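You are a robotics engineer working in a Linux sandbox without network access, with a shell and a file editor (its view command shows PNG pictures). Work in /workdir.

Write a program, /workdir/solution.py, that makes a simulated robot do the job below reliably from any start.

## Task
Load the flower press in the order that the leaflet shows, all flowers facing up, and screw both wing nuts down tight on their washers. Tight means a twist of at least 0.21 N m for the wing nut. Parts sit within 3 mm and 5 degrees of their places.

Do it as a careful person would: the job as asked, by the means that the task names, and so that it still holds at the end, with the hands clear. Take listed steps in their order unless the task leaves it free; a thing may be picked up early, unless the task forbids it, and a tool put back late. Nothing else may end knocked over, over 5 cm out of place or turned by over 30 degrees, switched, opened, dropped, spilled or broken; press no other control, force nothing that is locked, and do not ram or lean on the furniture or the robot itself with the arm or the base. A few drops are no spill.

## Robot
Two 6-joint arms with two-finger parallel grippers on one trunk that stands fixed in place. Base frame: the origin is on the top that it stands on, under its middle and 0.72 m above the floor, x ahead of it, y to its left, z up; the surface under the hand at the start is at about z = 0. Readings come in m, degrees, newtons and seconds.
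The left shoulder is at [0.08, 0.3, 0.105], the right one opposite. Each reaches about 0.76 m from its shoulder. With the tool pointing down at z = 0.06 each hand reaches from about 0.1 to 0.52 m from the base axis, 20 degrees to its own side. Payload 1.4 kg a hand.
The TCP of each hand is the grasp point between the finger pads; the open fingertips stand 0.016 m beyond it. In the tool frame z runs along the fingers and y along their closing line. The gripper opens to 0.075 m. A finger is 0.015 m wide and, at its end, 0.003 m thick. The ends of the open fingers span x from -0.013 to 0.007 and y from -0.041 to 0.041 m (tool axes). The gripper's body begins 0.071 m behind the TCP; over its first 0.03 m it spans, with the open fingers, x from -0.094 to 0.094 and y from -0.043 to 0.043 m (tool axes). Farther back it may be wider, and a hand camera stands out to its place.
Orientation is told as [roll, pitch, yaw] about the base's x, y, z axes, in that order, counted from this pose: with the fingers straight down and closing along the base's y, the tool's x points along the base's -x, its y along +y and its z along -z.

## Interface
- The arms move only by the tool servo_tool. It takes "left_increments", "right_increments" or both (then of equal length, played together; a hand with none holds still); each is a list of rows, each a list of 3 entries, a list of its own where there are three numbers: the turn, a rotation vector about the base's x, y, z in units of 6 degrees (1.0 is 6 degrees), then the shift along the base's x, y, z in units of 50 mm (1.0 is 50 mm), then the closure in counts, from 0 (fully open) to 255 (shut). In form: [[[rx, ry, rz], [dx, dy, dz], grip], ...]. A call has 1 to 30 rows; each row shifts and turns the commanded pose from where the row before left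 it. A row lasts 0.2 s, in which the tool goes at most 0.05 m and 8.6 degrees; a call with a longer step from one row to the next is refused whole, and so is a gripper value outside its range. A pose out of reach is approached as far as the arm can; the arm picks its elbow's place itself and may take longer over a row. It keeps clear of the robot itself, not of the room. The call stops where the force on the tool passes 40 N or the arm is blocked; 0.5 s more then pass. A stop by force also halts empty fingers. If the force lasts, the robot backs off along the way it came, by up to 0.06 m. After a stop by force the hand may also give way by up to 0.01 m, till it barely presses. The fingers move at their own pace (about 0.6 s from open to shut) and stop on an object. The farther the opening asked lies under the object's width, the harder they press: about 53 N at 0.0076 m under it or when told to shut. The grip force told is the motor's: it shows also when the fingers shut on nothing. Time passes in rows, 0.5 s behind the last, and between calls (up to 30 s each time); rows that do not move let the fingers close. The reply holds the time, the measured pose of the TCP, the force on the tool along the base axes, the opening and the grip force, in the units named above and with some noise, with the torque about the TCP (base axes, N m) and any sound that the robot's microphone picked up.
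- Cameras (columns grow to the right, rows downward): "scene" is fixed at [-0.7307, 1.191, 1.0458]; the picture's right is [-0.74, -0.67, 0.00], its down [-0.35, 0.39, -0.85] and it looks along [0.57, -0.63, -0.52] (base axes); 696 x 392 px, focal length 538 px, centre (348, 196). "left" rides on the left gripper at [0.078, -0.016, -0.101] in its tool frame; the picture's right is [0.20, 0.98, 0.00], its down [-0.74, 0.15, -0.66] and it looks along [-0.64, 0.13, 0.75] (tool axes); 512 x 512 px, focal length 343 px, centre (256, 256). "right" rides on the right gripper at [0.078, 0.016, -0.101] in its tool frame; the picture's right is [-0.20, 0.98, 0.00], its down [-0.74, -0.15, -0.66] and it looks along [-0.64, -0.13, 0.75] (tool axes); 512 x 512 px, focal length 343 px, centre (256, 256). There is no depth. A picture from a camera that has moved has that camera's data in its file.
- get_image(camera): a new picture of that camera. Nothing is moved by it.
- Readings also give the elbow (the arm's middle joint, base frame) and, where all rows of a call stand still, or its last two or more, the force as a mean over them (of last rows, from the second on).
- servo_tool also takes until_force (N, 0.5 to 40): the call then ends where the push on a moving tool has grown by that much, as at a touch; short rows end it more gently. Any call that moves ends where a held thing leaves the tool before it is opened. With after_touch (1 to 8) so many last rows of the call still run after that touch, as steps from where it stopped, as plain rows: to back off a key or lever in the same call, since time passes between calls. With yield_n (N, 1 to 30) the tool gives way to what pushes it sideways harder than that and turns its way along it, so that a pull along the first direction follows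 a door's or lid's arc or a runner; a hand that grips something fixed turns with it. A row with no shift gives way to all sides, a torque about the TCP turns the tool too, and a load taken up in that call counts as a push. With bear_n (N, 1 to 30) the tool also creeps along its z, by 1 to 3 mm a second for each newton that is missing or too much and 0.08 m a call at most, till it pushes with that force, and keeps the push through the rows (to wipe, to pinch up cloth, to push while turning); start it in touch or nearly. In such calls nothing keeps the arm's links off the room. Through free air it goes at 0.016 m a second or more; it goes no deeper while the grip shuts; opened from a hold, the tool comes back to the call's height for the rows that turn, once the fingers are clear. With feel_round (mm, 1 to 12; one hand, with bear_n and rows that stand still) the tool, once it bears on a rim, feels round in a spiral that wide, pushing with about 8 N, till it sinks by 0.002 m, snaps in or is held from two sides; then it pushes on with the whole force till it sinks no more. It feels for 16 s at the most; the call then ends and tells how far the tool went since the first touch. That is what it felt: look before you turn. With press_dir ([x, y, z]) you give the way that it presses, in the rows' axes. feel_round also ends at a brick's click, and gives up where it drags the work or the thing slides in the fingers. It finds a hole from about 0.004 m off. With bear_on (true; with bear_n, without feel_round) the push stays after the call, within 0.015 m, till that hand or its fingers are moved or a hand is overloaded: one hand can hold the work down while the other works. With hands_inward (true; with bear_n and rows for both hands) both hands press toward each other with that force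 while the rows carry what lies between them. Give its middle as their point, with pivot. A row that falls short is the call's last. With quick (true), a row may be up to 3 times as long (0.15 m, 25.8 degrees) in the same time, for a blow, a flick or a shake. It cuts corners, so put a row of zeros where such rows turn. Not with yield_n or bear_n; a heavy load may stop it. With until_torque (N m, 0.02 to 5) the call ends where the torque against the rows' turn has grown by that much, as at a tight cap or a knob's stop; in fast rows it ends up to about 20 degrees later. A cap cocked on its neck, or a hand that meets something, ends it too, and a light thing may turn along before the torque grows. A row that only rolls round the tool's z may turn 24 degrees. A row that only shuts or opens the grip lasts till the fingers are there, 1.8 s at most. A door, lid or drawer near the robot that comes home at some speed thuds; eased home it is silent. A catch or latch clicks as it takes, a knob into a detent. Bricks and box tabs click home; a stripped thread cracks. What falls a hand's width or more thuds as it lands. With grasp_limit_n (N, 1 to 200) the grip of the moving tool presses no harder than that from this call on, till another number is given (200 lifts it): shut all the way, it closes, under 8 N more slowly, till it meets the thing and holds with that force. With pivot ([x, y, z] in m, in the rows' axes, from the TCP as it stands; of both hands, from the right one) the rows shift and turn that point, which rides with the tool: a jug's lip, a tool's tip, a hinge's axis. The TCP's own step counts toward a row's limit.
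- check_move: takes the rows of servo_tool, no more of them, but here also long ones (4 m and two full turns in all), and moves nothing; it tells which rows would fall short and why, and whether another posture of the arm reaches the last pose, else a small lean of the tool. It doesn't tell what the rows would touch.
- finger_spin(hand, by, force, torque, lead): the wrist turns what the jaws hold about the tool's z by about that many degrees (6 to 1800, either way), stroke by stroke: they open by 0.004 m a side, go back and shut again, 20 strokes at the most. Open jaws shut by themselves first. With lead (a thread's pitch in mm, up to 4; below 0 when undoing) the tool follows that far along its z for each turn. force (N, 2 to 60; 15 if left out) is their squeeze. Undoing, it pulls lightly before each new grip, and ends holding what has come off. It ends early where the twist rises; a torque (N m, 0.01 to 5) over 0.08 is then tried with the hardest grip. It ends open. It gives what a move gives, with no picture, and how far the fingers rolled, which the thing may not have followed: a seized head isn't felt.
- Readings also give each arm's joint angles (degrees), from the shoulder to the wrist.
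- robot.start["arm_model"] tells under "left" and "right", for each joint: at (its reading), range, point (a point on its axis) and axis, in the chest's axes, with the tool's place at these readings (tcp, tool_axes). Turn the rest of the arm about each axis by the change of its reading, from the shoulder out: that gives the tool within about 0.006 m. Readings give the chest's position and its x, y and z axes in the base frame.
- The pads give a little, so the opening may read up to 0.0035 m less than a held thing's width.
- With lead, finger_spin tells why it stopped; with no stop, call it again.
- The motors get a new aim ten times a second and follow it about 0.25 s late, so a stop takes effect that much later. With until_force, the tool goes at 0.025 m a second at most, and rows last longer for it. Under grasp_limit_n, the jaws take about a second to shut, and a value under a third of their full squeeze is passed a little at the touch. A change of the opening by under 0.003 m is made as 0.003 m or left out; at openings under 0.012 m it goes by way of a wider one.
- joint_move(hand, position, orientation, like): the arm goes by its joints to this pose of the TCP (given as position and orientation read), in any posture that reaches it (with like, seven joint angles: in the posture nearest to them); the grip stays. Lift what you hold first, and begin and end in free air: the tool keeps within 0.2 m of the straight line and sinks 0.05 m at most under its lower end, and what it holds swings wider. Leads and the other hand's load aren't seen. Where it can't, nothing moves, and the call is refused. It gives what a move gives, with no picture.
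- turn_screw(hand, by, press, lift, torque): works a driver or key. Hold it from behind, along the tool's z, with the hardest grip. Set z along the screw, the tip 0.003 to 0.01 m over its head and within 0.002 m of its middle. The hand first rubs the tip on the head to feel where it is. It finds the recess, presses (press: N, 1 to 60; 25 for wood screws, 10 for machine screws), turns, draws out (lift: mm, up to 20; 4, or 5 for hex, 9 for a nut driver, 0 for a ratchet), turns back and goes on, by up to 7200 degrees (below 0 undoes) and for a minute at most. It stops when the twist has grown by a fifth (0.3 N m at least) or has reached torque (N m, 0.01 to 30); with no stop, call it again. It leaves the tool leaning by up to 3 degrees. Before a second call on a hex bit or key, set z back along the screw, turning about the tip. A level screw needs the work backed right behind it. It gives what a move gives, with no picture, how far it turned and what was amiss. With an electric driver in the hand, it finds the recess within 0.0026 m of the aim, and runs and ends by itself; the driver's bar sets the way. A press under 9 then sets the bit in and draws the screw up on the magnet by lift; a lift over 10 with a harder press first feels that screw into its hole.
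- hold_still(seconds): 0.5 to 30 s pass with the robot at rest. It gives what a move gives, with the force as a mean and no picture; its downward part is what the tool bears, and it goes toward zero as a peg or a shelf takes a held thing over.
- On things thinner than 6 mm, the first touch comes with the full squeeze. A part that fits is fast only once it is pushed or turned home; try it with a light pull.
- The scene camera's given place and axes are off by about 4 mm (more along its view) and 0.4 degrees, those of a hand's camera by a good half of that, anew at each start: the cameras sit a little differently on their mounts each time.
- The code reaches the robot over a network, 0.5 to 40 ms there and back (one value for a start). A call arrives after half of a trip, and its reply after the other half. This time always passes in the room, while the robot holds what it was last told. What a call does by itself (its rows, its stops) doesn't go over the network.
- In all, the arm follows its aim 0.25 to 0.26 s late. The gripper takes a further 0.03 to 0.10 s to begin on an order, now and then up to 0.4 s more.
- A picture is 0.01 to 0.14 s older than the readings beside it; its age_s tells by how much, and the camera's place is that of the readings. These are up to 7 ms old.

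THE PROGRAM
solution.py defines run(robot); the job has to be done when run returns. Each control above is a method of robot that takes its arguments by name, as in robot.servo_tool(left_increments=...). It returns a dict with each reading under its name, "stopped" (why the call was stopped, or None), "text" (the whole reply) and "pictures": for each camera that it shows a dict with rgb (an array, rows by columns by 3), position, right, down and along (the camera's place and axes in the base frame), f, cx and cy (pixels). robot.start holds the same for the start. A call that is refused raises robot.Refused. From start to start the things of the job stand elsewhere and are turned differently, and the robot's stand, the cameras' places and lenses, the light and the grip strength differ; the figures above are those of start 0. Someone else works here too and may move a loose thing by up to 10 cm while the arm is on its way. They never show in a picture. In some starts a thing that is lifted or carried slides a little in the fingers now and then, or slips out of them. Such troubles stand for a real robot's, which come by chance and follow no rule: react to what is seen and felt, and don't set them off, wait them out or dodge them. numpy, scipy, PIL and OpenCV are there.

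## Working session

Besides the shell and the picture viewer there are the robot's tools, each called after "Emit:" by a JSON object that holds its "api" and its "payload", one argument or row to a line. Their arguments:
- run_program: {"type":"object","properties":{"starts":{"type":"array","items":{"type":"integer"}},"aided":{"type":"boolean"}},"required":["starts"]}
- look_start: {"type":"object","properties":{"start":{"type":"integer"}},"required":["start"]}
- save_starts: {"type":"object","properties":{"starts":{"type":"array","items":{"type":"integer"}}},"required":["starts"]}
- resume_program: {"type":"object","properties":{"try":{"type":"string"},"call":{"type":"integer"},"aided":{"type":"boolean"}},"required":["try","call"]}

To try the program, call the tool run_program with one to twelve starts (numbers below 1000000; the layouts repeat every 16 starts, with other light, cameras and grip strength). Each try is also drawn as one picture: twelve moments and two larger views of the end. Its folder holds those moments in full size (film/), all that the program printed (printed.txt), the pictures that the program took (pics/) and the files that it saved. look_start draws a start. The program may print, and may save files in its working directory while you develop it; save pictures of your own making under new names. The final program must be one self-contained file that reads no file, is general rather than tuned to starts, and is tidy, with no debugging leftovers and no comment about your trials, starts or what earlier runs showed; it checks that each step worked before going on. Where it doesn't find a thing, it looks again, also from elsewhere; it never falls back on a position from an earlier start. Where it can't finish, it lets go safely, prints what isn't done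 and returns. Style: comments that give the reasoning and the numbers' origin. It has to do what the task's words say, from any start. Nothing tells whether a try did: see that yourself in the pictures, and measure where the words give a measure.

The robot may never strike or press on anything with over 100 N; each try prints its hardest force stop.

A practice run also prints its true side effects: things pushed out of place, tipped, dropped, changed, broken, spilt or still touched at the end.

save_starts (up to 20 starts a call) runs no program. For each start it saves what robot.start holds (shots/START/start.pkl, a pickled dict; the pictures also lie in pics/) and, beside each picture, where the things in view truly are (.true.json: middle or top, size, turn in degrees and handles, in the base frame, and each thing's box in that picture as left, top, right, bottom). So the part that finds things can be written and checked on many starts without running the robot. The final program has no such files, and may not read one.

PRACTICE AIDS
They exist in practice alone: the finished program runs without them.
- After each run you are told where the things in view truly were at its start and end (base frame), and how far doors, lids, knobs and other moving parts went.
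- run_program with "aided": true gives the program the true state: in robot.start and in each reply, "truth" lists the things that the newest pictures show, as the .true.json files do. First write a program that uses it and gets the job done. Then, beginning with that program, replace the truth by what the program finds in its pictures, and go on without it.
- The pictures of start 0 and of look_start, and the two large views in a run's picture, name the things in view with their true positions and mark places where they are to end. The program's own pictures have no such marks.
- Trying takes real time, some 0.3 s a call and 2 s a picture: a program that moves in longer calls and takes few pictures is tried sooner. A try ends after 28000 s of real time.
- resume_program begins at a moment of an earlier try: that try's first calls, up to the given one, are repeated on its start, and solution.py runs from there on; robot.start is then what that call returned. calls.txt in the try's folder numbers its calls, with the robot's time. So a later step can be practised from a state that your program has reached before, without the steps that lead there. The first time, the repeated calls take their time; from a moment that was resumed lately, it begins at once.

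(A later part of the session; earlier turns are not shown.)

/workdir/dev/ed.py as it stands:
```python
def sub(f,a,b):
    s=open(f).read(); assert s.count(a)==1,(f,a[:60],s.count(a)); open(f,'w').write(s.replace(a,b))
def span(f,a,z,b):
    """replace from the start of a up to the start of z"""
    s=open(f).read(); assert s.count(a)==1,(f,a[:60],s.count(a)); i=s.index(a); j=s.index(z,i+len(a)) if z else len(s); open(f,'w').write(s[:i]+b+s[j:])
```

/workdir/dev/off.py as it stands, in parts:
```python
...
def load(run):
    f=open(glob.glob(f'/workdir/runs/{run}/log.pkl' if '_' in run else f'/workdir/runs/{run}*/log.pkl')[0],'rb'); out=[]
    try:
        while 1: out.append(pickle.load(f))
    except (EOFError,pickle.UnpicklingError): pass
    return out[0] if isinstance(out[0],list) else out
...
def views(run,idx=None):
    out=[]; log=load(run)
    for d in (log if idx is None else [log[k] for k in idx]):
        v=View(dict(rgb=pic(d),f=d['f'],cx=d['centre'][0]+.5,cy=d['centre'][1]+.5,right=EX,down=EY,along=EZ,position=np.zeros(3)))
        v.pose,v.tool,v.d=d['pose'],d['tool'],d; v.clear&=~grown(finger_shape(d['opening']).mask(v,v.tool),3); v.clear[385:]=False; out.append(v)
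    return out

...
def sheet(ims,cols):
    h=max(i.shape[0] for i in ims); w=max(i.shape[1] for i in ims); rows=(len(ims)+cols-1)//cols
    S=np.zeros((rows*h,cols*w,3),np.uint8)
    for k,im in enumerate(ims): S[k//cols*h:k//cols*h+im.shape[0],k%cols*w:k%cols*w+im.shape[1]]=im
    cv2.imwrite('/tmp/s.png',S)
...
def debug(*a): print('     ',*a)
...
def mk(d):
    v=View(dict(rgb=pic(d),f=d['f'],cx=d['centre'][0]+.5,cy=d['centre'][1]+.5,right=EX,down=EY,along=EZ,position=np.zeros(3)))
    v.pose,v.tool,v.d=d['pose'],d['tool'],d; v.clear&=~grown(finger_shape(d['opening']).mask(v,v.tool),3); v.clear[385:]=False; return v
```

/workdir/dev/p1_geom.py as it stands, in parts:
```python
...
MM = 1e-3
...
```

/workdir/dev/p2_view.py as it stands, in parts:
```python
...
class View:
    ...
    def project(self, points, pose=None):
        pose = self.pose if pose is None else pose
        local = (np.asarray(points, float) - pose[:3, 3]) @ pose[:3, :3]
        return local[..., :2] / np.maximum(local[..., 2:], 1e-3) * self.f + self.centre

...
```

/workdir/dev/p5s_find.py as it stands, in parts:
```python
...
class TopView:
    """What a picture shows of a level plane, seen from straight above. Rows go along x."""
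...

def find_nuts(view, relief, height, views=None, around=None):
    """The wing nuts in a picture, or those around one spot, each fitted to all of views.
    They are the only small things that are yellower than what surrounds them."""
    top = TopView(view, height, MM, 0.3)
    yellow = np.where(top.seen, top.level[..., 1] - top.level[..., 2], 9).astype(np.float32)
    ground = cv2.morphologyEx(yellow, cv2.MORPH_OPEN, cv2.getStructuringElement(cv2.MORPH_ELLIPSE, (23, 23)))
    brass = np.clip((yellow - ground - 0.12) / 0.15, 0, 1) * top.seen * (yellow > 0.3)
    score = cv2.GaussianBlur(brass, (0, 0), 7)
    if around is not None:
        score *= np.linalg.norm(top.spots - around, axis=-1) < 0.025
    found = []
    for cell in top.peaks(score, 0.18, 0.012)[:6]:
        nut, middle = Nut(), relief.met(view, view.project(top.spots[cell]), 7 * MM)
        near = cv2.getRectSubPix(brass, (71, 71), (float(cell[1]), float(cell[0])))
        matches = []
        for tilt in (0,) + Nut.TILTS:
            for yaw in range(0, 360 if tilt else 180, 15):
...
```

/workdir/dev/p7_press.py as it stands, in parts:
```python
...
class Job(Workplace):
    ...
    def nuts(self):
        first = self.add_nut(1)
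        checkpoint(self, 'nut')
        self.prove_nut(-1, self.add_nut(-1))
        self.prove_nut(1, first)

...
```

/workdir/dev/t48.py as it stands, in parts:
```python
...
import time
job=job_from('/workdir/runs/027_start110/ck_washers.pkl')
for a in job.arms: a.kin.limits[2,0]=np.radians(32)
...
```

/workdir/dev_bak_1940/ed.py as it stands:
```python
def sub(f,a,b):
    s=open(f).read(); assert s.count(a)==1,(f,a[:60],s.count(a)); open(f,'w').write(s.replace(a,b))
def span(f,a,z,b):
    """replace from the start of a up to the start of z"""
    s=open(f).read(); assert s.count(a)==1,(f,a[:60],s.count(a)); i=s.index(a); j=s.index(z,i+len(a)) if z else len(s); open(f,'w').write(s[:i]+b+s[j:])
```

Emit:
{"api": "run_program", "payload": {
  "starts": [112,113,114,115,117,118,119,120]
}}

```text
start 112: the program ran to its end; ended at 1638 s after 1276 calls; force stops 0; side effects: none; picture: runs/032_start112/film.png
truly, at the start (base frame, m): corrugated card pad middle [0.275, 0.195, 0.017], turned 0.0 degrees; flower blotter middle [0.275, -0.177, 0.016], turned 0.0 degrees; corrugated card pad middle [0.275, 0.277, 0.017], turned 0.0 degrees; flower blotter middle [0.275, -0.259, 0.016], turned 0.0 degrees; corrugated card pad middle [0.275, 0.359, 0.017], turned 0.0 degrees; flower blotter middle [0.275, -0.095, 0.016], turned 0.0 degrees; corrugated card pad middle [0.275, 0.441, 0.017], turned 0.0 degrees; flower press lid middle [0.275, -0.34, 0.02], turned 0.0 degrees; flower press base middle [0.275, 0.05, 0.033], turned -90.0 degrees; project board middle [0.275, 0.05, 0.008], turned -90.0 degrees; leaflet middle [0.502, -0.057, 0.273], turned -91.0 degrees; project board middle [0.085, 0.338, -0.156], turned -90.0 degrees; filled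 resin mould middle [0.7, 0.33, 0.146], turned 90.0 degrees; yellow t-shirt middle [0.14, 0.64, 0.032], its own corners (two of the hem, then the upper outer ends) [[0.144, 0.561, 0.001], [0.141, 0.633, 0.001], [0.244, 0.679, 0.001], [0.065, 0.579, 0.001]], the middle of its top edge [0.165, 0.734, 0.002], 21% lying open; dish of teal paint middle [0.71, 0.44, 0.148], turned 90.0 degrees
truly, at the end (base frame, m): corrugated card pad middle [0.275, 0.049, 0.02], turned -90.0 degrees; flower blotter middle [0.275, 0.049, 0.023], turned -90.0 degrees; corrugated card pad middle [0.275, 0.05, 0.026], turned -90.0 degrees; flower blotter middle [0.274, 0.05, 0.029], turned -90.0 degrees; corrugated card pad middle [0.274, 0.049, 0.032], turned -90.0 degrees; flower blotter middle [0.274, 0.05, 0.034], turned -90.0 degrees; corrugated card pad middle [0.274, 0.049, 0.037], turned -90.0 degrees; flower press lid middle [0.274, 0.049, 0.044], turned -90.0 degrees; washer middle [0.275, -0.034, 0.05], turned -90.0 degrees; wing nut middle [0.279, 0.012, 0.067], turned 111.0 degrees; wing nut middle [0.276, 0.014, 0.058], turned 42.0 degrees; yellow t-shirt middle [0.14, 0.64, 0.032], its own corners (two of the hem, then the upper outer ends) [[0.144, 0.561, 0.001], [0.141, 0.633, 0.001], [0.244, 0.679, 0.001], [0.065, 0.579, 0.001]], the middle of its top edge [0.165, 0.734, 0.002], 21% lying open; project board middle [0.085, 0.338, -0.156], turned -90.0 degrees; leaflet middle [0.037, -0.403, -0.187], turned -90.0 degrees; flower press base middle [0.275, 0.05, 0.033], turned -90.0 degrees; project board middle [0.275, 0.05, 0.008], turned -90.0 degrees
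Trying again: the wing nut does not show where it was believed to be.
Trying again: the left arm cannot follow its path.
Trying again: the left arm cannot follow its path.
Trying again: the wing nut does not show where it was believed to be.
Trying again: the left arm cannot follow its path.
Trying again: the left arm cannot follow its path.
Not finished: screwing a wing nut on has failed 6 times.
Still to be fitted: 2 x wing nut

start 113: the program ran to its end; ended at 1260 s after 897 calls; force stops 0; side effects: none; picture: runs/032_start113/film.png
truly, at the start (base frame, m): corrugated card pad middle [0.275, 0.195, 0.017], turned 0.0 degrees; flower blotter middle [0.275, -0.177, 0.016], turned 0.0 degrees; corrugated card pad middle [0.275, 0.277, 0.017], turned 0.0 degrees; flower blotter middle [0.275, -0.259, 0.016], turned 0.0 degrees; corrugated card pad middle [0.275, 0.359, 0.017], turned 0.0 degrees; flower blotter middle [0.275, -0.095, 0.016], turned 0.0 degrees; corrugated card pad middle [0.275, 0.441, 0.017], turned 0.0 degrees; flower press lid middle [0.275, -0.34, 0.02], turned 0.0 degrees; washer middle [0.19, -0.025, 0.017], turned -90.0 degrees; wing nut middle [0.072, 0.054, 0.005], turned 112.0 degrees; wing nut middle [0.099, 0.158, 0.005], turned 146.0 degrees; flower press base middle [0.275, 0.05, 0.033], turned -90.0 degrees; project board middle [0.275, 0.05, 0.008], turned -90.0 degrees; leaflet middle [0.502, 0.042, 0.273], turned -88.0 degrees; yellow t-shirt middle [0.14, 0.64, 0.032], its own corners (two of the hem, then the upper outer ends) [[0.144, 0.561, 0.001], [0.141, 0.633, 0.001], [0.244, 0.679, 0.001], [0.065, 0.579, 0.001]], the middle of its top edge [0.165, 0.734, 0.002], 21% lying open; gift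 tag rack middle [0.715, -0.26, 0.147], turned 90.0 degrees
truly, at the end (base frame, m): corrugated card pad middle [0.275, 0.05, 0.02], turned -90.0 degrees; flower blotter middle [0.275, 0.049, 0.023], turned -90.0 degrees; corrugated card pad middle [0.276, 0.049, 0.026], turned -90.0 degrees; corrugated card pad middle [0.274, 0.05, 0.032], turned -90.0 degrees; flower blotter middle [0.276, 0.049, 0.035], turned -90.0 degrees; corrugated card pad middle [0.275, 0.05, 0.038], turned -90.0 degrees; flower press lid middle [0.274, 0.05, 0.045], turned -91.0 degrees; washer middle [0.276, 0.133, 0.051], turned -98.0 degrees; washer middle [0.274, -0.033, 0.051], turned -92.0 degrees; wing nut middle [0.275, -0.033, 0.06], turned -164.0 degrees; wing nut middle [0.276, 0.133, 0.06], turned 136.0 degrees; yellow t-shirt middle [0.14, 0.64, 0.032], its own corners (two of the hem, then the upper outer ends) [[0.144, 0.561, 0.001], [0.141, 0.633, 0.001], [0.244, 0.679, 0.001], [0.065, 0.579, 0.001]], the middle of its top edge [0.165, 0.734, 0.002], 21% lying open
Trying again: the wing nut is not on its bolt.
Trying again: the wing nut is not on its bolt.
Trying again: the wing nut is not on its bolt.
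Trying again: the wing nut is not on its bolt.
Trying again: the wing nut is not on its bolt.
Trying again: the wing nut is not on its bolt.
Not finished: tightening a wing nut again has failed 6 times.
Still to be fitted:

start 114: the program ran to its end; ended at 1196 s after 932 calls; force stops 0; side effects: none; picture: runs/032_start114/film.png
truly, at the start (base frame, m): corrugated card pad middle [0.275, 0.195, 0.017], turned 0.0 degrees; flower blotter middle [0.275, -0.177, 0.016], turned 0.0 degrees; corrugated card pad middle [0.275, 0.277, 0.017], turned 0.0 degrees; flower blotter middle [0.275, -0.259, 0.016], turned 0.0 degrees; corrugated card pad middle [0.275, 0.359, 0.017], turned 0.0 degrees; flower blotter middle [0.275, -0.095, 0.016], turned 0.0 degrees; corrugated card pad middle [0.275, 0.441, 0.017], turned 0.0 degrees; flower press lid middle [0.275, -0.34, 0.02], turned 0.0 degrees; wing nut middle [0.187, 0.066, 0.011], turned -117.0 degrees; wing nut middle [0.08, 0.009, 0.005], turned -26.0 degrees; flower press base middle [0.275, 0.05, 0.033], turned -90.0 degrees; project board middle [0.275, 0.05, 0.008], turned -90.0 degrees; leaflet middle [0.528, 0.051, 0.273], turned -83.0 degrees; filled resin mould middle [0.7, 0.33, 0.146], turned 90.0 degrees; yellow t-shirt middle [0.14, 0.64, 0.032], its own corners (two of the hem, then the upper outer ends) [[0.144, 0.561, 0.001], [0.141, 0.633, 0.001], [0.244, 0.679, 0.001], [0.065, 0.579, 0.001]], the middle of its top edge [0.165, 0.734, 0.002], 21% lying open; round gift tag middle [0.715, -0.332, 0.154], turned 90.0 degrees
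truly, at the end (base frame, m): corrugated card pad middle [0.276, 0.05, 0.02], turned -90.0 degrees; corrugated card pad middle [0.276, 0.051, 0.026], turned -90.0 degrees; flower blotter middle [0.275, 0.051, 0.029], turned -90.0 degrees; corrugated card pad middle [0.276, 0.051, 0.032], turned -90.0 degrees; corrugated card pad middle [0.275, 0.05, 0.038], turned -91.0 degrees; flower press lid middle [0.276, 0.051, 0.045], turned -90.0 degrees; wing nut middle [0.275, -0.033, 0.06], turned -162.0 degrees; wing nut middle [0.08, 0.009, 0.005], turned -26.0 degrees; yellow t-shirt middle [0.14, 0.64, 0.032], its own corners (two of the hem, then the upper outer ends) [[0.144, 0.561, 0.001], [0.141, 0.633, 0.001], [0.244, 0.679, 0.001], [0.065, 0.579, 0.001]], the middle of its top edge [0.165, 0.734, 0.002], 21% lying open; leaflet middle [0.037, -0.403, -0.187], turned -90.0 degrees; flower press base middle [0.275, 0.05, 0.033], turned -90.0 degrees; project board middle [0.275, 0.05, 0.008], turned -90.0 degrees
Trying again: the purple has slipped out of the left hand.
Trying again: the wing nut lies where neither hand gets at it.
Trying again: the wing nut does not show where it was believed to be.
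Trying again: the wing nut does not show where it was believed to be.
Trying again: the wing nut does not show where it was believed to be.
Trying again: the wing nut does not show where it was believed to be.
Trying again: the wing nut lies where neither hand gets at it.
Not finished: screwing a wing nut on has failed 6 times.
Still to be fitted: 1 x wing nut

start 115: the program ran to its end; ended at 1256 s after 886 calls; force stops 0; side effects: none; picture: runs/032_start115/film.png
truly, at the start (base frame, m): corrugated card pad middle [0.275, 0.195, 0.017], turned 0.0 degrees; flower blotter middle [0.275, -0.177, 0.016], turned 0.0 degrees; corrugated card pad middle [0.275, 0.277, 0.017], turned 0.0 degrees; flower blotter middle [0.275, -0.259, 0.016], turned 0.0 degrees; corrugated card pad middle [0.275, 0.359, 0.017], turned 0.0 degrees; flower blotter middle [0.275, -0.095, 0.016], turned 0.0 degrees; corrugated card pad middle [0.275, 0.441, 0.017], turned 0.0 degrees; flower press lid middle [0.275, -0.34, 0.02], turned 0.0 degrees; wing nut middle [0.157, 0.127, 0.01], turned -28.0 degrees; wing nut middle [0.067, 0.118, 0.005], turned -119.0 degrees; flower press base middle [0.275, 0.05, 0.033], turned -90.0 degrees; project board middle [0.275, 0.05, 0.008], turned -90.0 degrees; leaflet middle [0.529, 0.102, 0.273], turned -96.0 degrees; filled resin mould middle [0.7, 0.33, 0.146], turned 90.0 degrees; yellow t-shirt middle [0.14, 0.64, 0.032], its own corners (two of the hem, then the upper outer ends) [[0.144, 0.561, 0.001], [0.141, 0.633, 0.001], [0.244, 0.679, 0.001], [0.065, 0.579, 0.001]], the middle of its top edge [0.165, 0.734, 0.002], 21% lying open; gift tag rack middle [0.715, -0.26, 0.147], turned 90.0 degrees
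truly, at the end (base frame, m): corrugated card pad middle [0.275, 0.049, 0.02], turned -90.0 degrees; flower blotter middle [0.275, 0.05, 0.023], turned -90.0 degrees; corrugated card pad middle [0.275, 0.05, 0.026], turned -91.0 degrees; corrugated card pad middle [0.274, 0.05, 0.032], turned -90.0 degrees; flower blotter middle [0.274, 0.05, 0.035], turned -90.0 degrees; corrugated card pad middle [0.275, 0.05, 0.038], turned -90.0 degrees; flower press lid middle [0.276, 0.049, 0.045], turned -90.0 degrees; washer middle [0.276, 0.132, 0.05], turned -84.0 degrees; washer middle [0.274, -0.034, 0.05], turned -93.0 degrees; wing nut middle [0.275, 0.133, 0.06], turned 115.0 degrees; wing nut middle [0.274, -0.033, 0.06], turned -168.0 degrees; yellow t-shirt middle [0.14, 0.64, 0.032], its own corners (two of the hem, then the upper outer ends) [[0.144, 0.561, 0.001], [0.141, 0.633, 0.001], [0.244, 0.679, 0.001], [0.065, 0.579, 0.001]], the middle of its top edge [0.165, 0.734, 0.002], 21% lying open; leaflet middle [0.037, -0.403, -0.187], turned -90.0 degrees; flower press base middle [0.275, 0.05, 0.033], turned -90.0 degrees; project board middle [0.275, 0.05, 0.008], turned -90.0 degrees
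Trying again: the pad has slipped out of the left hand.
The press is loaded as the leaflet shows, and both wing nuts are tight.

start 117: the program ran to its end; ended at 679 s after 574 calls; force stops 0; side effects: none; picture: runs/032_start117/film.png
truly, at the start (base frame, m): corrugated card pad middle [0.275, 0.195, 0.017], turned 0.0 degrees; flower blotter middle [0.275, -0.177, 0.016], turned 0.0 degrees; corrugated card pad middle [0.275, 0.277, 0.017], turned 0.0 degrees; flower blotter middle [0.275, -0.259, 0.016], turned 0.0 degrees; corrugated card pad middle [0.275, 0.359, 0.017], turned 0.0 degrees; flower blotter middle [0.275, -0.095, 0.016], turned 0.0 degrees; corrugated card pad middle [0.275, 0.441, 0.017], turned 0.0 degrees; flower press lid middle [0.275, -0.34, 0.02], turned 0.0 degrees; wing nut middle [0.096, 0.089, 0.005], turned 111.0 degrees; wing nut middle [0.114, 0.153, 0.005], turned -105.0 degrees; flower press base middle [0.275, 0.05, 0.033], turned -90.0 degrees; project board middle [0.275, 0.05, 0.008], turned -90.0 degrees; leaflet middle [0.524, 0.063, 0.273], turned -90.0 degrees; filled resin mould middle [0.7, 0.33, 0.146], turned 90.0 degrees; yellow t-shirt middle [0.14, 0.64, 0.032], its own corners (two of the hem, then the upper outer ends) [[0.144, 0.561, 0.001], [0.141, 0.633, 0.001], [0.244, 0.679, 0.001], [0.065, 0.579, 0.001]], the middle of its top edge [0.165, 0.734, 0.002], 21% lying open; round gift tag middle [0.715, -0.332, 0.154], turned 90.0 degrees
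truly, at the end (base frame, m): corrugated card pad middle [0.275, 0.05, 0.02], turned -90.0 degrees; flower blotter middle [0.275, 0.05, 0.023], turned -90.0 degrees; corrugated card pad middle [0.275, 0.05, 0.026], turned -90.0 degrees; flower blotter middle [0.275, 0.05, 0.029], turned -90.0 degrees; corrugated card pad middle [0.275, 0.049, 0.032], turned -90.0 degrees; flower blotter middle [0.275, 0.049, 0.034], turned -90.0 degrees; corrugated card pad middle [0.276, 0.05, 0.037], turned -90.0 degrees; flower press lid middle [0.276, 0.05, 0.044], turned -90.0 degrees; washer middle [0.275, -0.033, 0.05], turned -86.0 degrees; wing nut middle [0.273, 0.018, 0.058], turned 108.0 degrees; wing nut middle [0.272, 0.02, 0.067], turned -150.0 degrees; flower press base middle [0.275, 0.05, 0.033], turned -90.0 degrees; project board middle [0.275, 0.05, 0.008], turned -90.0 degrees; leaflet middle [0.037, -0.403, -0.187], turned -90.0 degrees; leaflet middle [0.526, 0.063, 0.273], turned -89.0 degrees; yellow t-shirt middle [0.14, 0.64, 0.032], its own corners (two of the hem, then the upper outer ends) [[0.144, 0.561, 0.001], [0.141, 0.633, 0.001], [0.244, 0.679, 0.001], [0.065, 0.579, 0.001]], the middle of its top edge [0.165, 0.734, 0.002], 21% lying open
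Trying again: the wing nut does not show where it was believed to be.
Trying again: the left arm cannot follow its path.
Not finished: the left arm cannot follow its path.
Still to be fitted: 2 x wing nut
While the left arm withdrew, the left arm cannot follow its path.

start 118: the program ran to its end; ended at 1477 s after 1213 calls; force stops 0; side effects: none; picture: runs/032_start118/film.png
truly, at the start (base frame, m): corrugated card pad middle [0.275, 0.195, 0.017], turned 0.0 degrees; flower blotter middle [0.275, -0.177, 0.016], turned 0.0 degrees; corrugated card pad middle [0.275, 0.277, 0.017], turned 0.0 degrees; flower blotter middle [0.275, -0.259, 0.016], turned 0.0 degrees; corrugated card pad middle [0.275, 0.359, 0.017], turned 0.0 degrees; flower blotter middle [0.275, -0.095, 0.016], turned 0.0 degrees; corrugated card pad middle [0.275, 0.441, 0.017], turned 0.0 degrees; flower press lid middle [0.275, -0.34, 0.02], turned 0.0 degrees; washer middle [0.19, 0.025, 0.017], turned -90.0 degrees; washer middle [0.19, -0.025, 0.017], turned -90.0 degrees; wing nut middle [0.21, 0.119, 0.011], turned 34.0 degrees; wing nut middle [0.097, -0.013, 0.005], turned -6.0 degrees; flower press base middle [0.275, 0.05, 0.033], turned -90.0 degrees; project board middle [0.275, 0.05, 0.008], turned -90.0 degrees; leaflet middle [0.516, 0.024, 0.273], turned -94.0 degrees; yellow t-shirt middle [0.14, 0.64, 0.032], its own corners (two of the hem, then the upper outer ends) [[0.144, 0.561, 0.001], [0.141, 0.633, 0.001], [0.244, 0.679, 0.001], [0.065, 0.579, 0.001]], the middle of its top edge [0.165, 0.734, 0.002], 21% lying open
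truly, at the end (base frame, m): corrugated card pad middle [0.276, 0.05, 0.02], turned -90.0 degrees; flower blotter middle [0.276, 0.049, 0.023], turned -90.0 degrees; corrugated card pad middle [0.276, 0.05, 0.026], turned -90.0 degrees; flower blotter middle [0.275, 0.049, 0.029], turned -90.0 degrees; corrugated card pad middle [0.276, 0.049, 0.032], turned -90.0 degrees; flower blotter middle [0.276, 0.05, 0.034], turned -90.0 degrees; corrugated card pad middle [0.274, 0.049, 0.037], turned -90.0 degrees; flower press lid middle [0.274, 0.049, 0.044], turned -90.0 degrees; washer middle [0.274, -0.034, 0.05], turned -90.0 degrees; wing nut middle [0.276, 0.01, 0.058], turned 38.0 degrees; wing nut middle [0.279, 0.01, 0.068], turned 106.0 degrees; yellow t-shirt middle [0.14, 0.64, 0.032], its own corners (two of the hem, then the upper outer ends) [[0.144, 0.561, 0.001], [0.141, 0.633, 0.001], [0.244, 0.679, 0.001], [0.065, 0.579, 0.001]], the middle of its top edge [0.165, 0.734, 0.002], 21% lying open; flower press base middle [0.275, 0.05, 0.033], turned -90.0 degrees; project board middle [0.275, 0.05, 0.008], turned -90.0 degrees
Trying again: the wing nut does not show where it was believed to be.
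Trying again: the left arm cannot follow its path.
Trying again: the wing nut does not show where it was believed to be.
Trying again: the wing nut does not show where it was believed to be.
Trying again: the left arm cannot follow its path.
Trying again: the left arm cannot follow its path.
Not finished: screwing a wing nut on has failed 6 times.
Still to be fitted: 2 x wing nut

start 119: the program ran to its end; ended at 116 s after 87 calls; force stops 0; side effects: none; picture: runs/032_start119/film.png
truly, at the start (base frame, m): corrugated card pad middle [0.275, 0.195, 0.017], turned 0.0 degrees; flower blotter middle [0.275, -0.177, 0.016], turned 0.0 degrees; corrugated card pad middle [0.275, 0.277, 0.017], turned 0.0 degrees; flower blotter middle [0.275, -0.259, 0.016], turned 0.0 degrees; corrugated card pad middle [0.275, 0.359, 0.017], turned 0.0 degrees; flower blotter middle [0.275, -0.095, 0.016], turned 0.0 degrees; corrugated card pad middle [0.275, 0.441, 0.017], turned 0.0 degrees; flower press lid middle [0.275, -0.34, 0.02], turned 0.0 degrees; washer middle [0.19, 0.025, 0.017], turned -90.0 degrees; washer middle [0.19, -0.025, 0.017], turned -90.0 degrees; wing nut middle [0.216, 0.135, 0.011], turned -102.0 degrees; wing nut middle [0.121, -0.071, 0.005], turned 115.0 degrees; flower press base middle [0.275, 0.05, 0.033], turned -90.0 degrees; project board middle [0.275, 0.05, 0.008], turned -90.0 degrees; leaflet middle [0.509, 0.02, 0.273], turned -94.0 degrees; project board middle [0.085, 0.338, -0.156], turned -90.0 degrees
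truly, at the end (base frame, m): corrugated card pad middle [0.274, 0.051, 0.02], turned -90.0 degrees; flower blotter middle [0.275, -0.177, 0.016], turned 0.0 degrees; corrugated card pad middle [0.275, 0.277, 0.017], turned 0.0 degrees; flower blotter middle [0.275, -0.259, 0.016], turned 0.0 degrees; flower blotter middle [0.275, -0.095, 0.016], turned 0.0 degrees; corrugated card pad middle [0.275, 0.441, 0.017], turned 0.0 degrees; flower press lid middle [0.275, -0.34, 0.02], turned 0.0 degrees; washer middle [0.19, 0.025, 0.017], turned -90.0 degrees; washer middle [0.19, -0.025, 0.017], turned -90.0 degrees; wing nut middle [0.216, 0.135, 0.011], turned -102.0 degrees; wing nut middle [0.121, -0.071, 0.005], turned 115.0 degrees; flower press base middle [0.274, 0.051, 0.033], turned -90.0 degrees; project board middle [0.275, 0.05, 0.008], turned -90.0 degrees; leaflet middle [0.509, 0.02, 0.273], turned -94.0 degrees
Trying again: the pink is not where it was seen.
Not finished: the left hand does not reach [-0.03 -0.24  0.07].
Still to be fitted: 3 x pad, 1 x pink, 1 x yellow, 1 x purple, 1 x lid, 2 x washer, 2 x wing nut
While the left arm withdrew, the left hand does not reach [-0.03 -0.24  0.07].

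start 120: the program ran to its end; ended at 1507 s after 1231 calls; force stops 1, the hardest at 57 N; side effects: none; picture: runs/032_start120/film.png
truly, at the start (base frame, m): corrugated card pad middle [0.275, 0.195, 0.017], turned 0.0 degrees; flower blotter middle [0.275, -0.177, 0.016], turned 0.0 degrees; corrugated card pad middle [0.275, 0.277, 0.017], turned 0.0 degrees; flower blotter middle [0.275, -0.259, 0.016], turned 0.0 degrees; corrugated card pad middle [0.275, 0.359, 0.017], turned 0.0 degrees; flower blotter middle [0.275, -0.095, 0.016], turned 0.0 degrees; corrugated card pad middle [0.275, 0.441, 0.017], turned 0.0 degrees; flower press lid middle [0.275, -0.34, 0.02], turned 0.0 degrees; wing nut middle [0.117, -0.044, 0.005], turned 38.0 degrees; wing nut middle [0.079, 0.08, 0.005], turned 93.0 degrees; flower press base middle [0.275, 0.05, 0.033], turned -90.0 degrees; project board middle [0.275, 0.05, 0.008], turned -90.0 degrees; leaflet middle [0.513, 0.103, 0.273], turned -90.0 degrees; yellow t-shirt middle [0.14, 0.64, 0.032], its own corners (two of the hem, then the upper outer ends) [[0.144, 0.561, 0.001], [0.141, 0.633, 0.001], [0.244, 0.679, 0.001], [0.065, 0.579, 0.001]], the middle of its top edge [0.165, 0.734, 0.002], 21% lying open; gift tag rack middle [0.715, -0.26, 0.147], turned 90.0 degrees; round gift tag middle [0.715, -0.332, 0.154], turned 90.0 degrees
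truly, at the end (base frame, m): corrugated card pad middle [0.276, 0.051, 0.02], turned -90.0 degrees; flower press lid middle [0.275, 0.051, 0.044], turned -90.0 degrees; washer middle [0.275, -0.033, 0.05], turned -90.0 degrees; wing nut middle [0.27, 0.022, 0.058], turned 61.0 degrees; wing nut middle [0.28, -0.001, 0.055], turned -149.0 degrees; yellow t-shirt middle [0.14, 0.64, 0.032], its own corners (two of the hem, then the upper outer ends) [[0.144, 0.561, 0.001], [0.141, 0.633, 0.001], [0.244, 0.679, 0.001], [0.065, 0.579, 0.001]], the middle of its top edge [0.165, 0.734, 0.002], 21% lying open; flower press base middle [0.275, 0.05, 0.033], turned -90.0 degrees; project board middle [0.275, 0.05, 0.008], turned -90.0 degrees
Trying again: the wing nut does not show where it was believed to be.
Trying again: the wing nut does not show where it was believed to be.
Trying again: the left arm was stopped: stopped in row 6 (left hand): the force on the tool passed its limit at 57 N (the readings are from after the stop); the commanded pose is now the measured one.
Trying again: the wing nut does not show where it was believed to be.
Trying again: the wing nut does not show where it was believed to be.
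Trying again: the wing nut lies where neither hand gets at it.
Not finished: screwing a wing nut on has failed 6 times.
Still to be fitted: 2 x wing nut
```

```bash
cd /workdir/runs; for s in 112 117 118 120; do echo == $s; awk '/checkpoint washers/{f=1} f' 032_start$s/debug.txt | grep -E "upright|study|RECOVER" | sed 's/np.float64//g' | cut -c1-150 | head -9; done; echo == 119; tail -12 032_start119/debug.txt | cut -c1-200
```

```text
== 112
[111 #461] study 2 [(118, (0.6)), (118, (0.6)), (118, (0.6))] [-207.14   74.13    9.35] -18
[115 #486] study 2 [(109, (0.27)), (100, (0.58)), (100, (0.59))] [-90.96  36.56  13.31] 8
[119 #511] study 2 [(117, (0.66)), (118, (0.67))] [-85.94 103.03  15.07] -47
[119 #513] upright at 25 -45 [ -0.58 -37.8 ]
[124 #540] study 2 [(2, (0.39))] [ -0.99 -39.31  49.22] 43
[125 #543] study 3 [(0, (0.42))] [ -1.4  -39.52  49.6 ] 43
[125 #543] RECOVER the wing nut does not show where it was believed to be
[141 #615] RECOVER the left arm cannot follow its path
[144 #628] study 2 [(118, (0.52)), (118, (0.51)), (118, (0.51))] [-192.77  -21.51    8.93] 49
== 117
[92 #385] study 2 [(119, (0.58)), (119, (0.58)), (119, (0.58))] [-185.96   36.77    9.36] 111
[92 #387] upright at 25 15 [  0.65 -37.78]
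[97 #413] study 2 [(3, (0.23))] [  0.43 -30.65  47.7 ] 110
[98 #417] study 3 [(6, (0.25))] [ -0.58 -35.5   46.  ] 107
[98 #417] RECOVER the wing nut does not show where it was believed to be
[104 #441] study 2 [(118, (0.53)), (118, (0.53)), (118, (0.53))] [-153.55  101.59    8.9 ] -104
[109 #469] study 2 [(119, (0.59)), (121, (0.6)), (119, (0.6))] [-85.6   35.64  15.25] -103
[109 #476] upright at 40 -60 [  0.65 -37.78]
[128 #570] RECOVER the left arm cannot follow its path
== 118
[98 #391] study 2 [(119, (0.42)), (119, (0.44)), (119, (0.44))] [-68.76  75.17  14.63] 35
[99 #394] study 3 [(118, (0.45)), (118, (0.45)), (118, (0.45)), (117, (0.46))] [-69.03  75.24  14.82] 35
[103 #418] study 2 [(101, (0.2)), (100, (0.53)), (100, (0.53))] [-105.8  -148.14   12.51] 144
[107 #443] study 2 [(114, (0.57)), (117, (0.61)), (119, (0.59))] [-91.53 104.6   14.5 ] -17
[107 #445] upright at 25 -45 [ -0.38 -38.11]
[112 #469] study 2 [(0, (0.43))] [ -0.73 -40.41  49.12] 43
[113 #473] study 3 [(0, (0.44))] [ -0.87 -40.48  49.34] 43
[113 #473] RECOVER the wing nut does not show where it was believed to be
[130 #546] RECOVER the left arm cannot follow its path
== 120
[98 #422] study 2 [(118, (0.59)), (117, (0.59)), (118, (0.59))] [-163.11  -88.      8.95] 37
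[98 #424] upright at 30 -15 [ -0.37 -37.04]
[103 #452] study 2 [(3, (0.23))] [ -6.29 -37.33  49.98] 71
[104 #455] study 3 [(3, (0.24))] [ -6.22 -37.51  49.8 ] 72
[104 #455] RECOVER the wing nut does not show where it was believed to be
[112 #488] study 2 [(119, (0.58)), (119, (0.58)), (119, (0.58))] [-203.52   29.98    8.69] 93
[112 #493] upright at 25 -270 [ -0.37 -37.04]
[117 #522] study 2 [(106, (0.32))] [ -20.87 -100.64   25.34] 140
[118 #525] study 3 [(104, (0.35))] [ -16.08 -100.13   24.67] 137
== 119
[20 #66] track [ -0.27  -0.05 -89.95  -0.16  -1.27  74.46] slip [-0.13  0.09  0.07 -0.03  0.02  0.01] 0.72 0.72
[21 #72] track [  0.89   0.94 -89.92  -1.08  -0.11  60.12] slip [ 0.12  1.16  0.08  0.02  0.06 -0.46] 0.73 0.71
[21 #72] entered [-1.2   0.05 -1.05  0.11] [-1.14 -4.39]
[22 #74] track [  0.44   0.37 -90.33  -0.75   1.19  55.96] slip [ 0.01  0.1   0.04 -0.    0.03 -0.13] 0.68 0.68
[22 #74] entered [-0.29  1.32 -1.26  1.36] [-6.23 -7.79]
[23 #81] placed pad [ 0.    0.03 -0.04 -1.73 -1.48  0.01] 0.59 pad [0.57 0.56]
[23 #81] press [ -0.    -0.   -90.03  -0.54   0.35   0.  ] 0.56 [array([-0.47,  0.46]), array([-0.65,  0.46])]
[23 #81] DONE laying the pad 107.5
[23 #82] grip left pink True 28 0 [ -41.53 -226.86   26.86] 11
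[23 #85] look 24 l straddle [  1.95  -0.24   0.52   7.04 -15.81  -3.65]
[24 #85] hover pink [  -2.97   -2.04   -1.64    5.66 -214.81   10.94] 0.26 [-2.87 -1.93 -1.7   6.02 12.02 -6.28] [  1.31  -0.32   1.19   8.16 -13.97   0.18] [-3.93 13.33 -2.8 ]
[24 #85] RECOVER the pink is not where it was seen
```

```bash
cd /workdir/dev; cat > /tmp/a.py <<'E'
exec(open('/workdir/dev/off.py').read())
ims=[]
for s,ks,p in ((112,(123,124,125),(-1,-39,58)),(117,(96,97,98),(0,-35,58)),(118,(111,112,113),(-1,-40,58)),(120,(102,103,104),(-6,-37,58))):
    for v in views(f'032_start{s}',ks):
        c=v.project(np.array(p)*MM).round().astype(int); im=cv2.getRectSubPix(v.rgb.astype(np.uint8),(150,130),(float(c[0]),float(c[1])))[...,::-1]
        ims.append(cv2.resize(im,None,fx=2.5,fy=2.5,interpolation=cv2.INTER_CUBIC)); print(s,v.d['fixed'],v.d['hand'],c,(v.eye*1e3).round())
sheet(ims,3)
E
python3 /tmp/a.py
```

```text
112 True left [251 102] [-63. -46. 176.]
112 True left [257 108] [-25. -97. 175.]
112 True left [253  98] [ -8.  21. 178.]
117 True left [266 112] [-65. -47. 178.]
117 True left [262 113] [-24. -97. 179.]
117 True left [251  93] [ -7.  24. 179.]
118 True left [249 101] [-62. -47. 175.]
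118 True left [258 104] [-24. -96. 177.]
118 True left [247 100] [ -7.  21. 177.]
120 True right [251  98] [-66. -29. 179.]
120 True right [236 105] [-24.  24. 178.]
120 True right [275  91] [ -8. -98. 179.]
```

View /tmp/s.png

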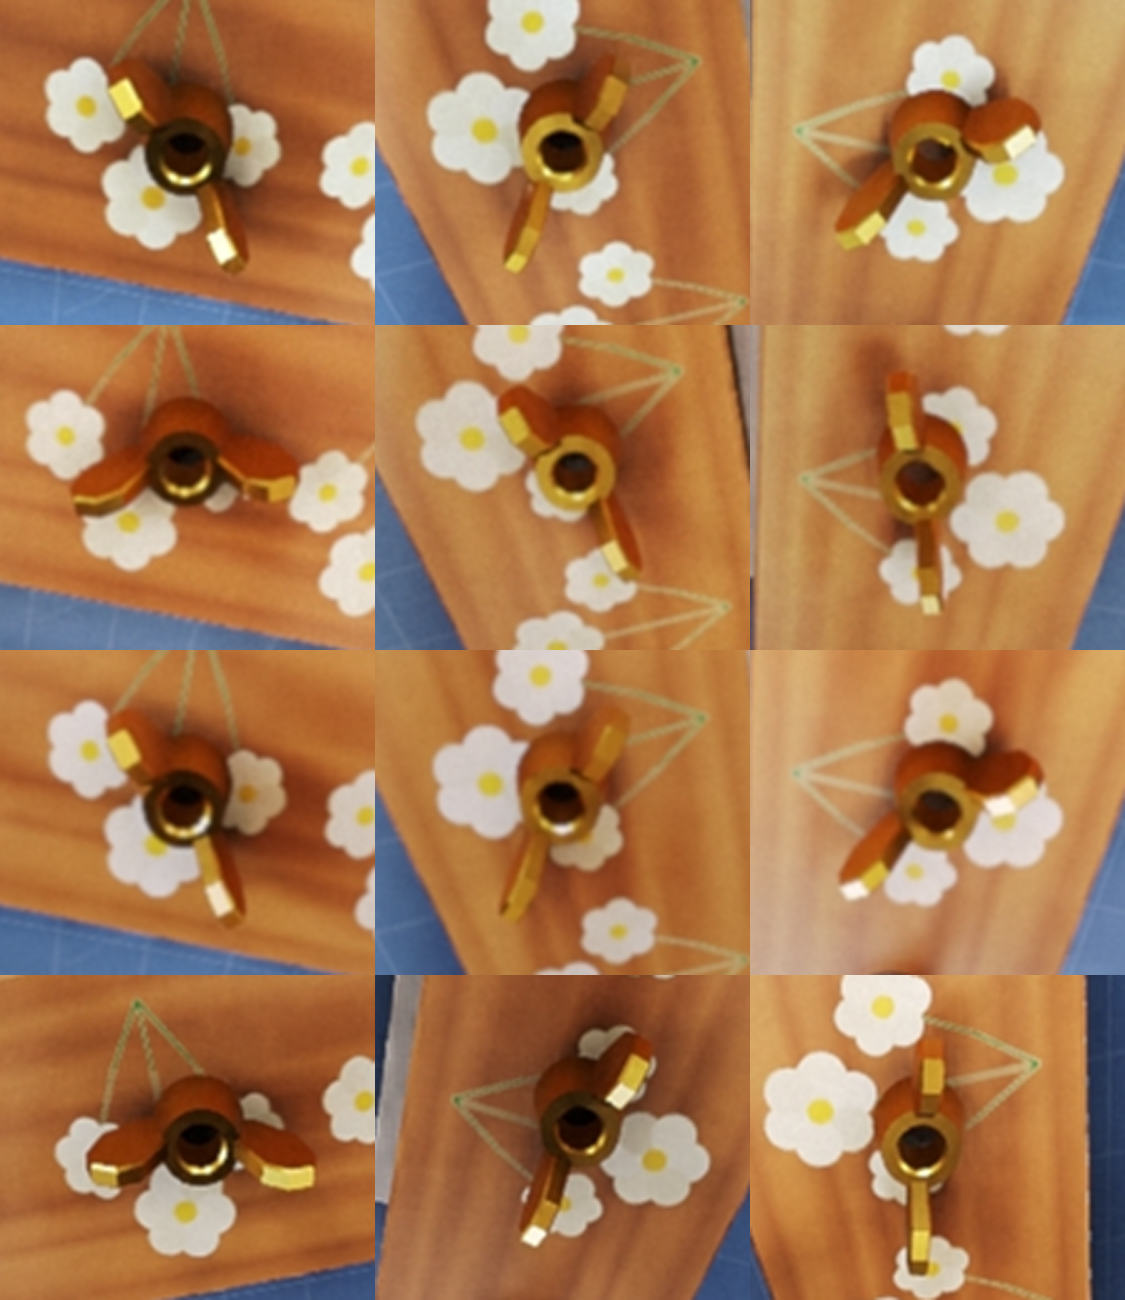

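```bash
cd /workdir/dev; cat > /tmp/a.py <<'E'
exec(open('/workdir/dev/off.py').read())
ims=[]
for s,ks in ((112,(124,)),(117,(98,)),(118,(113,)),(120,(103,117))):
    for v in views(f'032_start{s}',ks):
        L=np.log(v.smooth[:260,100:420]+20)
        ims.append(v.rgb[:260,100:420,::-1].astype(np.uint8))
        for a in ((L[...,1]-L[...,2])*220+30,(L[...,2]-3)*100,):
            ims.append(cv2.applyColorMap(np.clip(a,0,255).astype(np.uint8),cv2.COLORMAP_TURBO))
sheet(ims,3)
E
python3 /tmp/a.py
```

```text
(no output)
```

View /tmp/s.png

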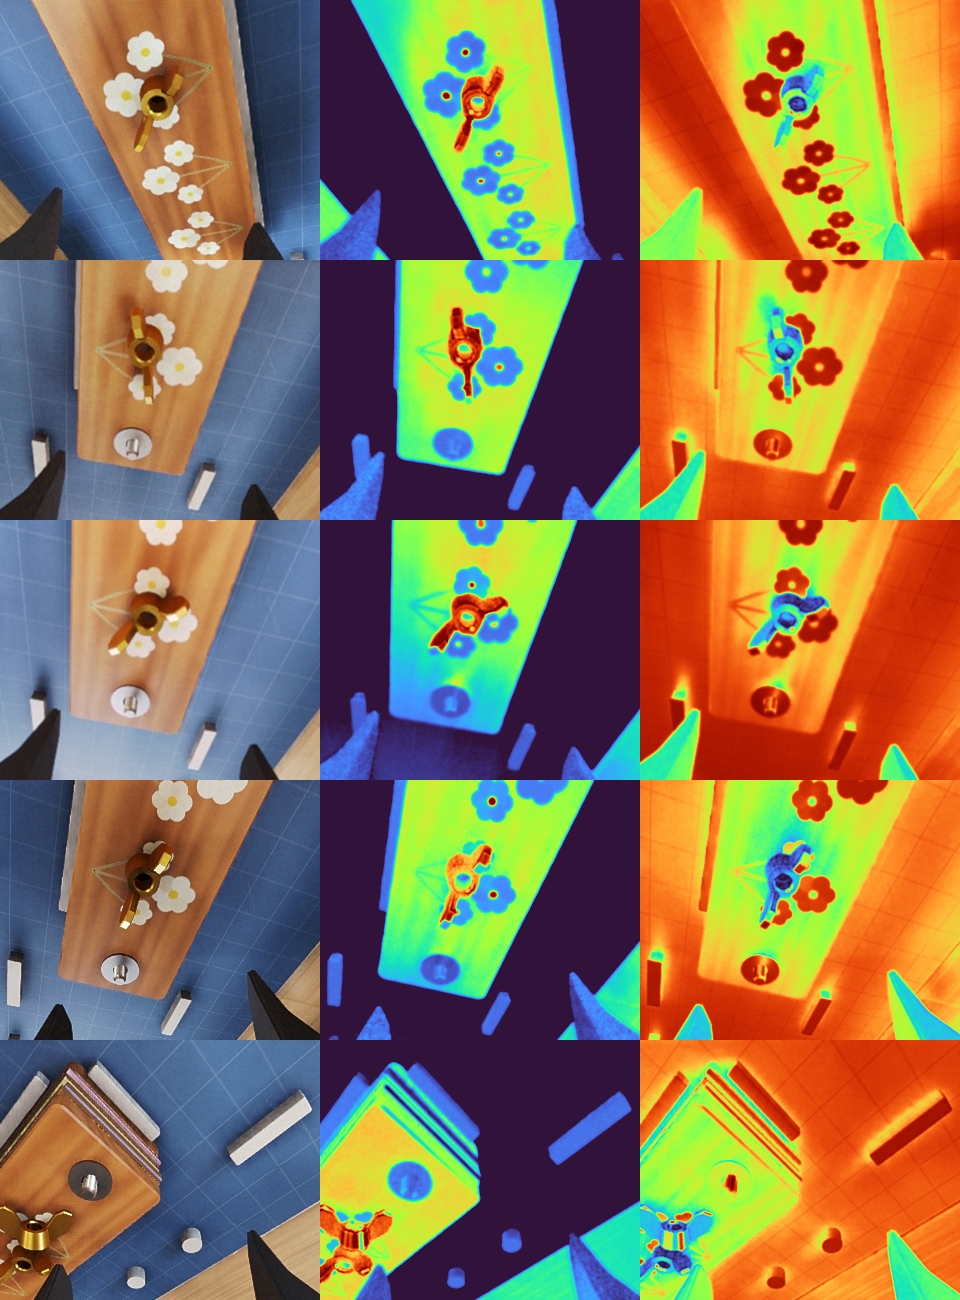

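```bash
cd /workdir/dev; cat > mknuts.py <<'E'
exec(open('/workdir/dev/off.py').read())
import re,os
out=[]
for d in sorted(glob.glob('/workdir/runs/03[0-9]_*')):
    run=os.path.basename(d); L=[l for l in open(d+'/debug.txt') if re.match(r'\[\d+ #\d+\] study ',l)]
    if not L: continue
    log=load(run); ck=glob.glob(d+'/ck_washers.pkl') or glob.glob('/workdir/runs/027_'+run[4:]+'/ck_washers.pkl')
    for l in L:
        m=re.match(r'\[(\d+) #\d+\] study (\d) \[(.*)\] \[([^\]]*)\] (-?\d+)',l.replace('np.float64',''))
        if m[2]!='2': continue
        k=int(m[1]); out.append(dict(run=run,k=k,old=m[3],pos=np.array(m[4].split(),float)*MM,ck=ck[0],d=[{a:b for a,b in log[j].items() if a!='truth'} for j in (k-1,k)]))
pickle.dump(out,open('/tmp/nuts.pkl','wb')); print(len(out))
E
python3 mknuts.py; cat > /tmp/e.py <<'E'
import sys; sys.path.insert(0,'/workdir/dev')
from ed import *
span('p5s_find.py','def find_nuts(view','    if around is not None:','''def brass_in(top):
    """From 0 to 1 for each cell. The nuts are the only small things that are yellower than what surrounds them,
    and darker in blue. The lid's white blossoms are first painted over, or its wood would count as yellow."""
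    _, green, blue = np.moveaxis(top.level, 2, 0)
    disc = cv2.getStructuringElement(cv2.MORPH_ELLIPSE, (23, 23))
    yellow = np.float32(green - 1.25 * blue)
    ground = cv2.morphologyEx(np.where(top.seen, yellow, -9), cv2.MORPH_CLOSE, disc)
    ground = cv2.morphologyEx(np.where(top.seen, ground, 9), cv2.MORPH_OPEN, disc)
    return np.clip((yellow - ground - 0.15) / 0.2, 0, 1) * top.seen * (green - blue > 0.3)


def find_nuts(view, relief, height, views=None, around=None):
    """The wing nuts in a picture, or those around one spot, each fitted to all of views."""
    top = TopView(view, height, MM, 0.3)
    brass = brass_in(top)
    score = cv2.GaussianBlur(brass, (0, 0), 7)
''')
E
python3 /tmp/e.py; cat > /tmp/a.py <<'E'
exec(open('/workdir/dev/off.py').read())
N=pickle.load(open('/tmp/nuts.pkl','rb')); ims=[]
for o in N[::2]:
    v=mk(o['d'][1]); top=TopView(v,o['pos'][2]+.004,MM,.3); b=brass_in(top)
    c=np.unravel_index(np.linalg.norm(top.spots-o['pos'],axis=-1).argmin(),b.shape); c=(float(c[1]),float(c[0]))
    a=cv2.getRectSubPix(np.clip(np.exp(top.level)-20,0,255).astype(np.uint8),(90,90),c)[...,::-1]; m=cv2.getRectSubPix((b*255).astype(np.uint8),(90,90),c)
    im=cv2.resize(np.hstack([a,np.dstack([m]*3)]),None,fx=1.5,fy=1.5); cv2.putText(im,o['run'][-3:]+' %d'%o['k'],(2,12),0,.45,(0,255,0)); ims.append(im)
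sheet(ims,5)
E
python3 /tmp/a.py
```

```text
59
```

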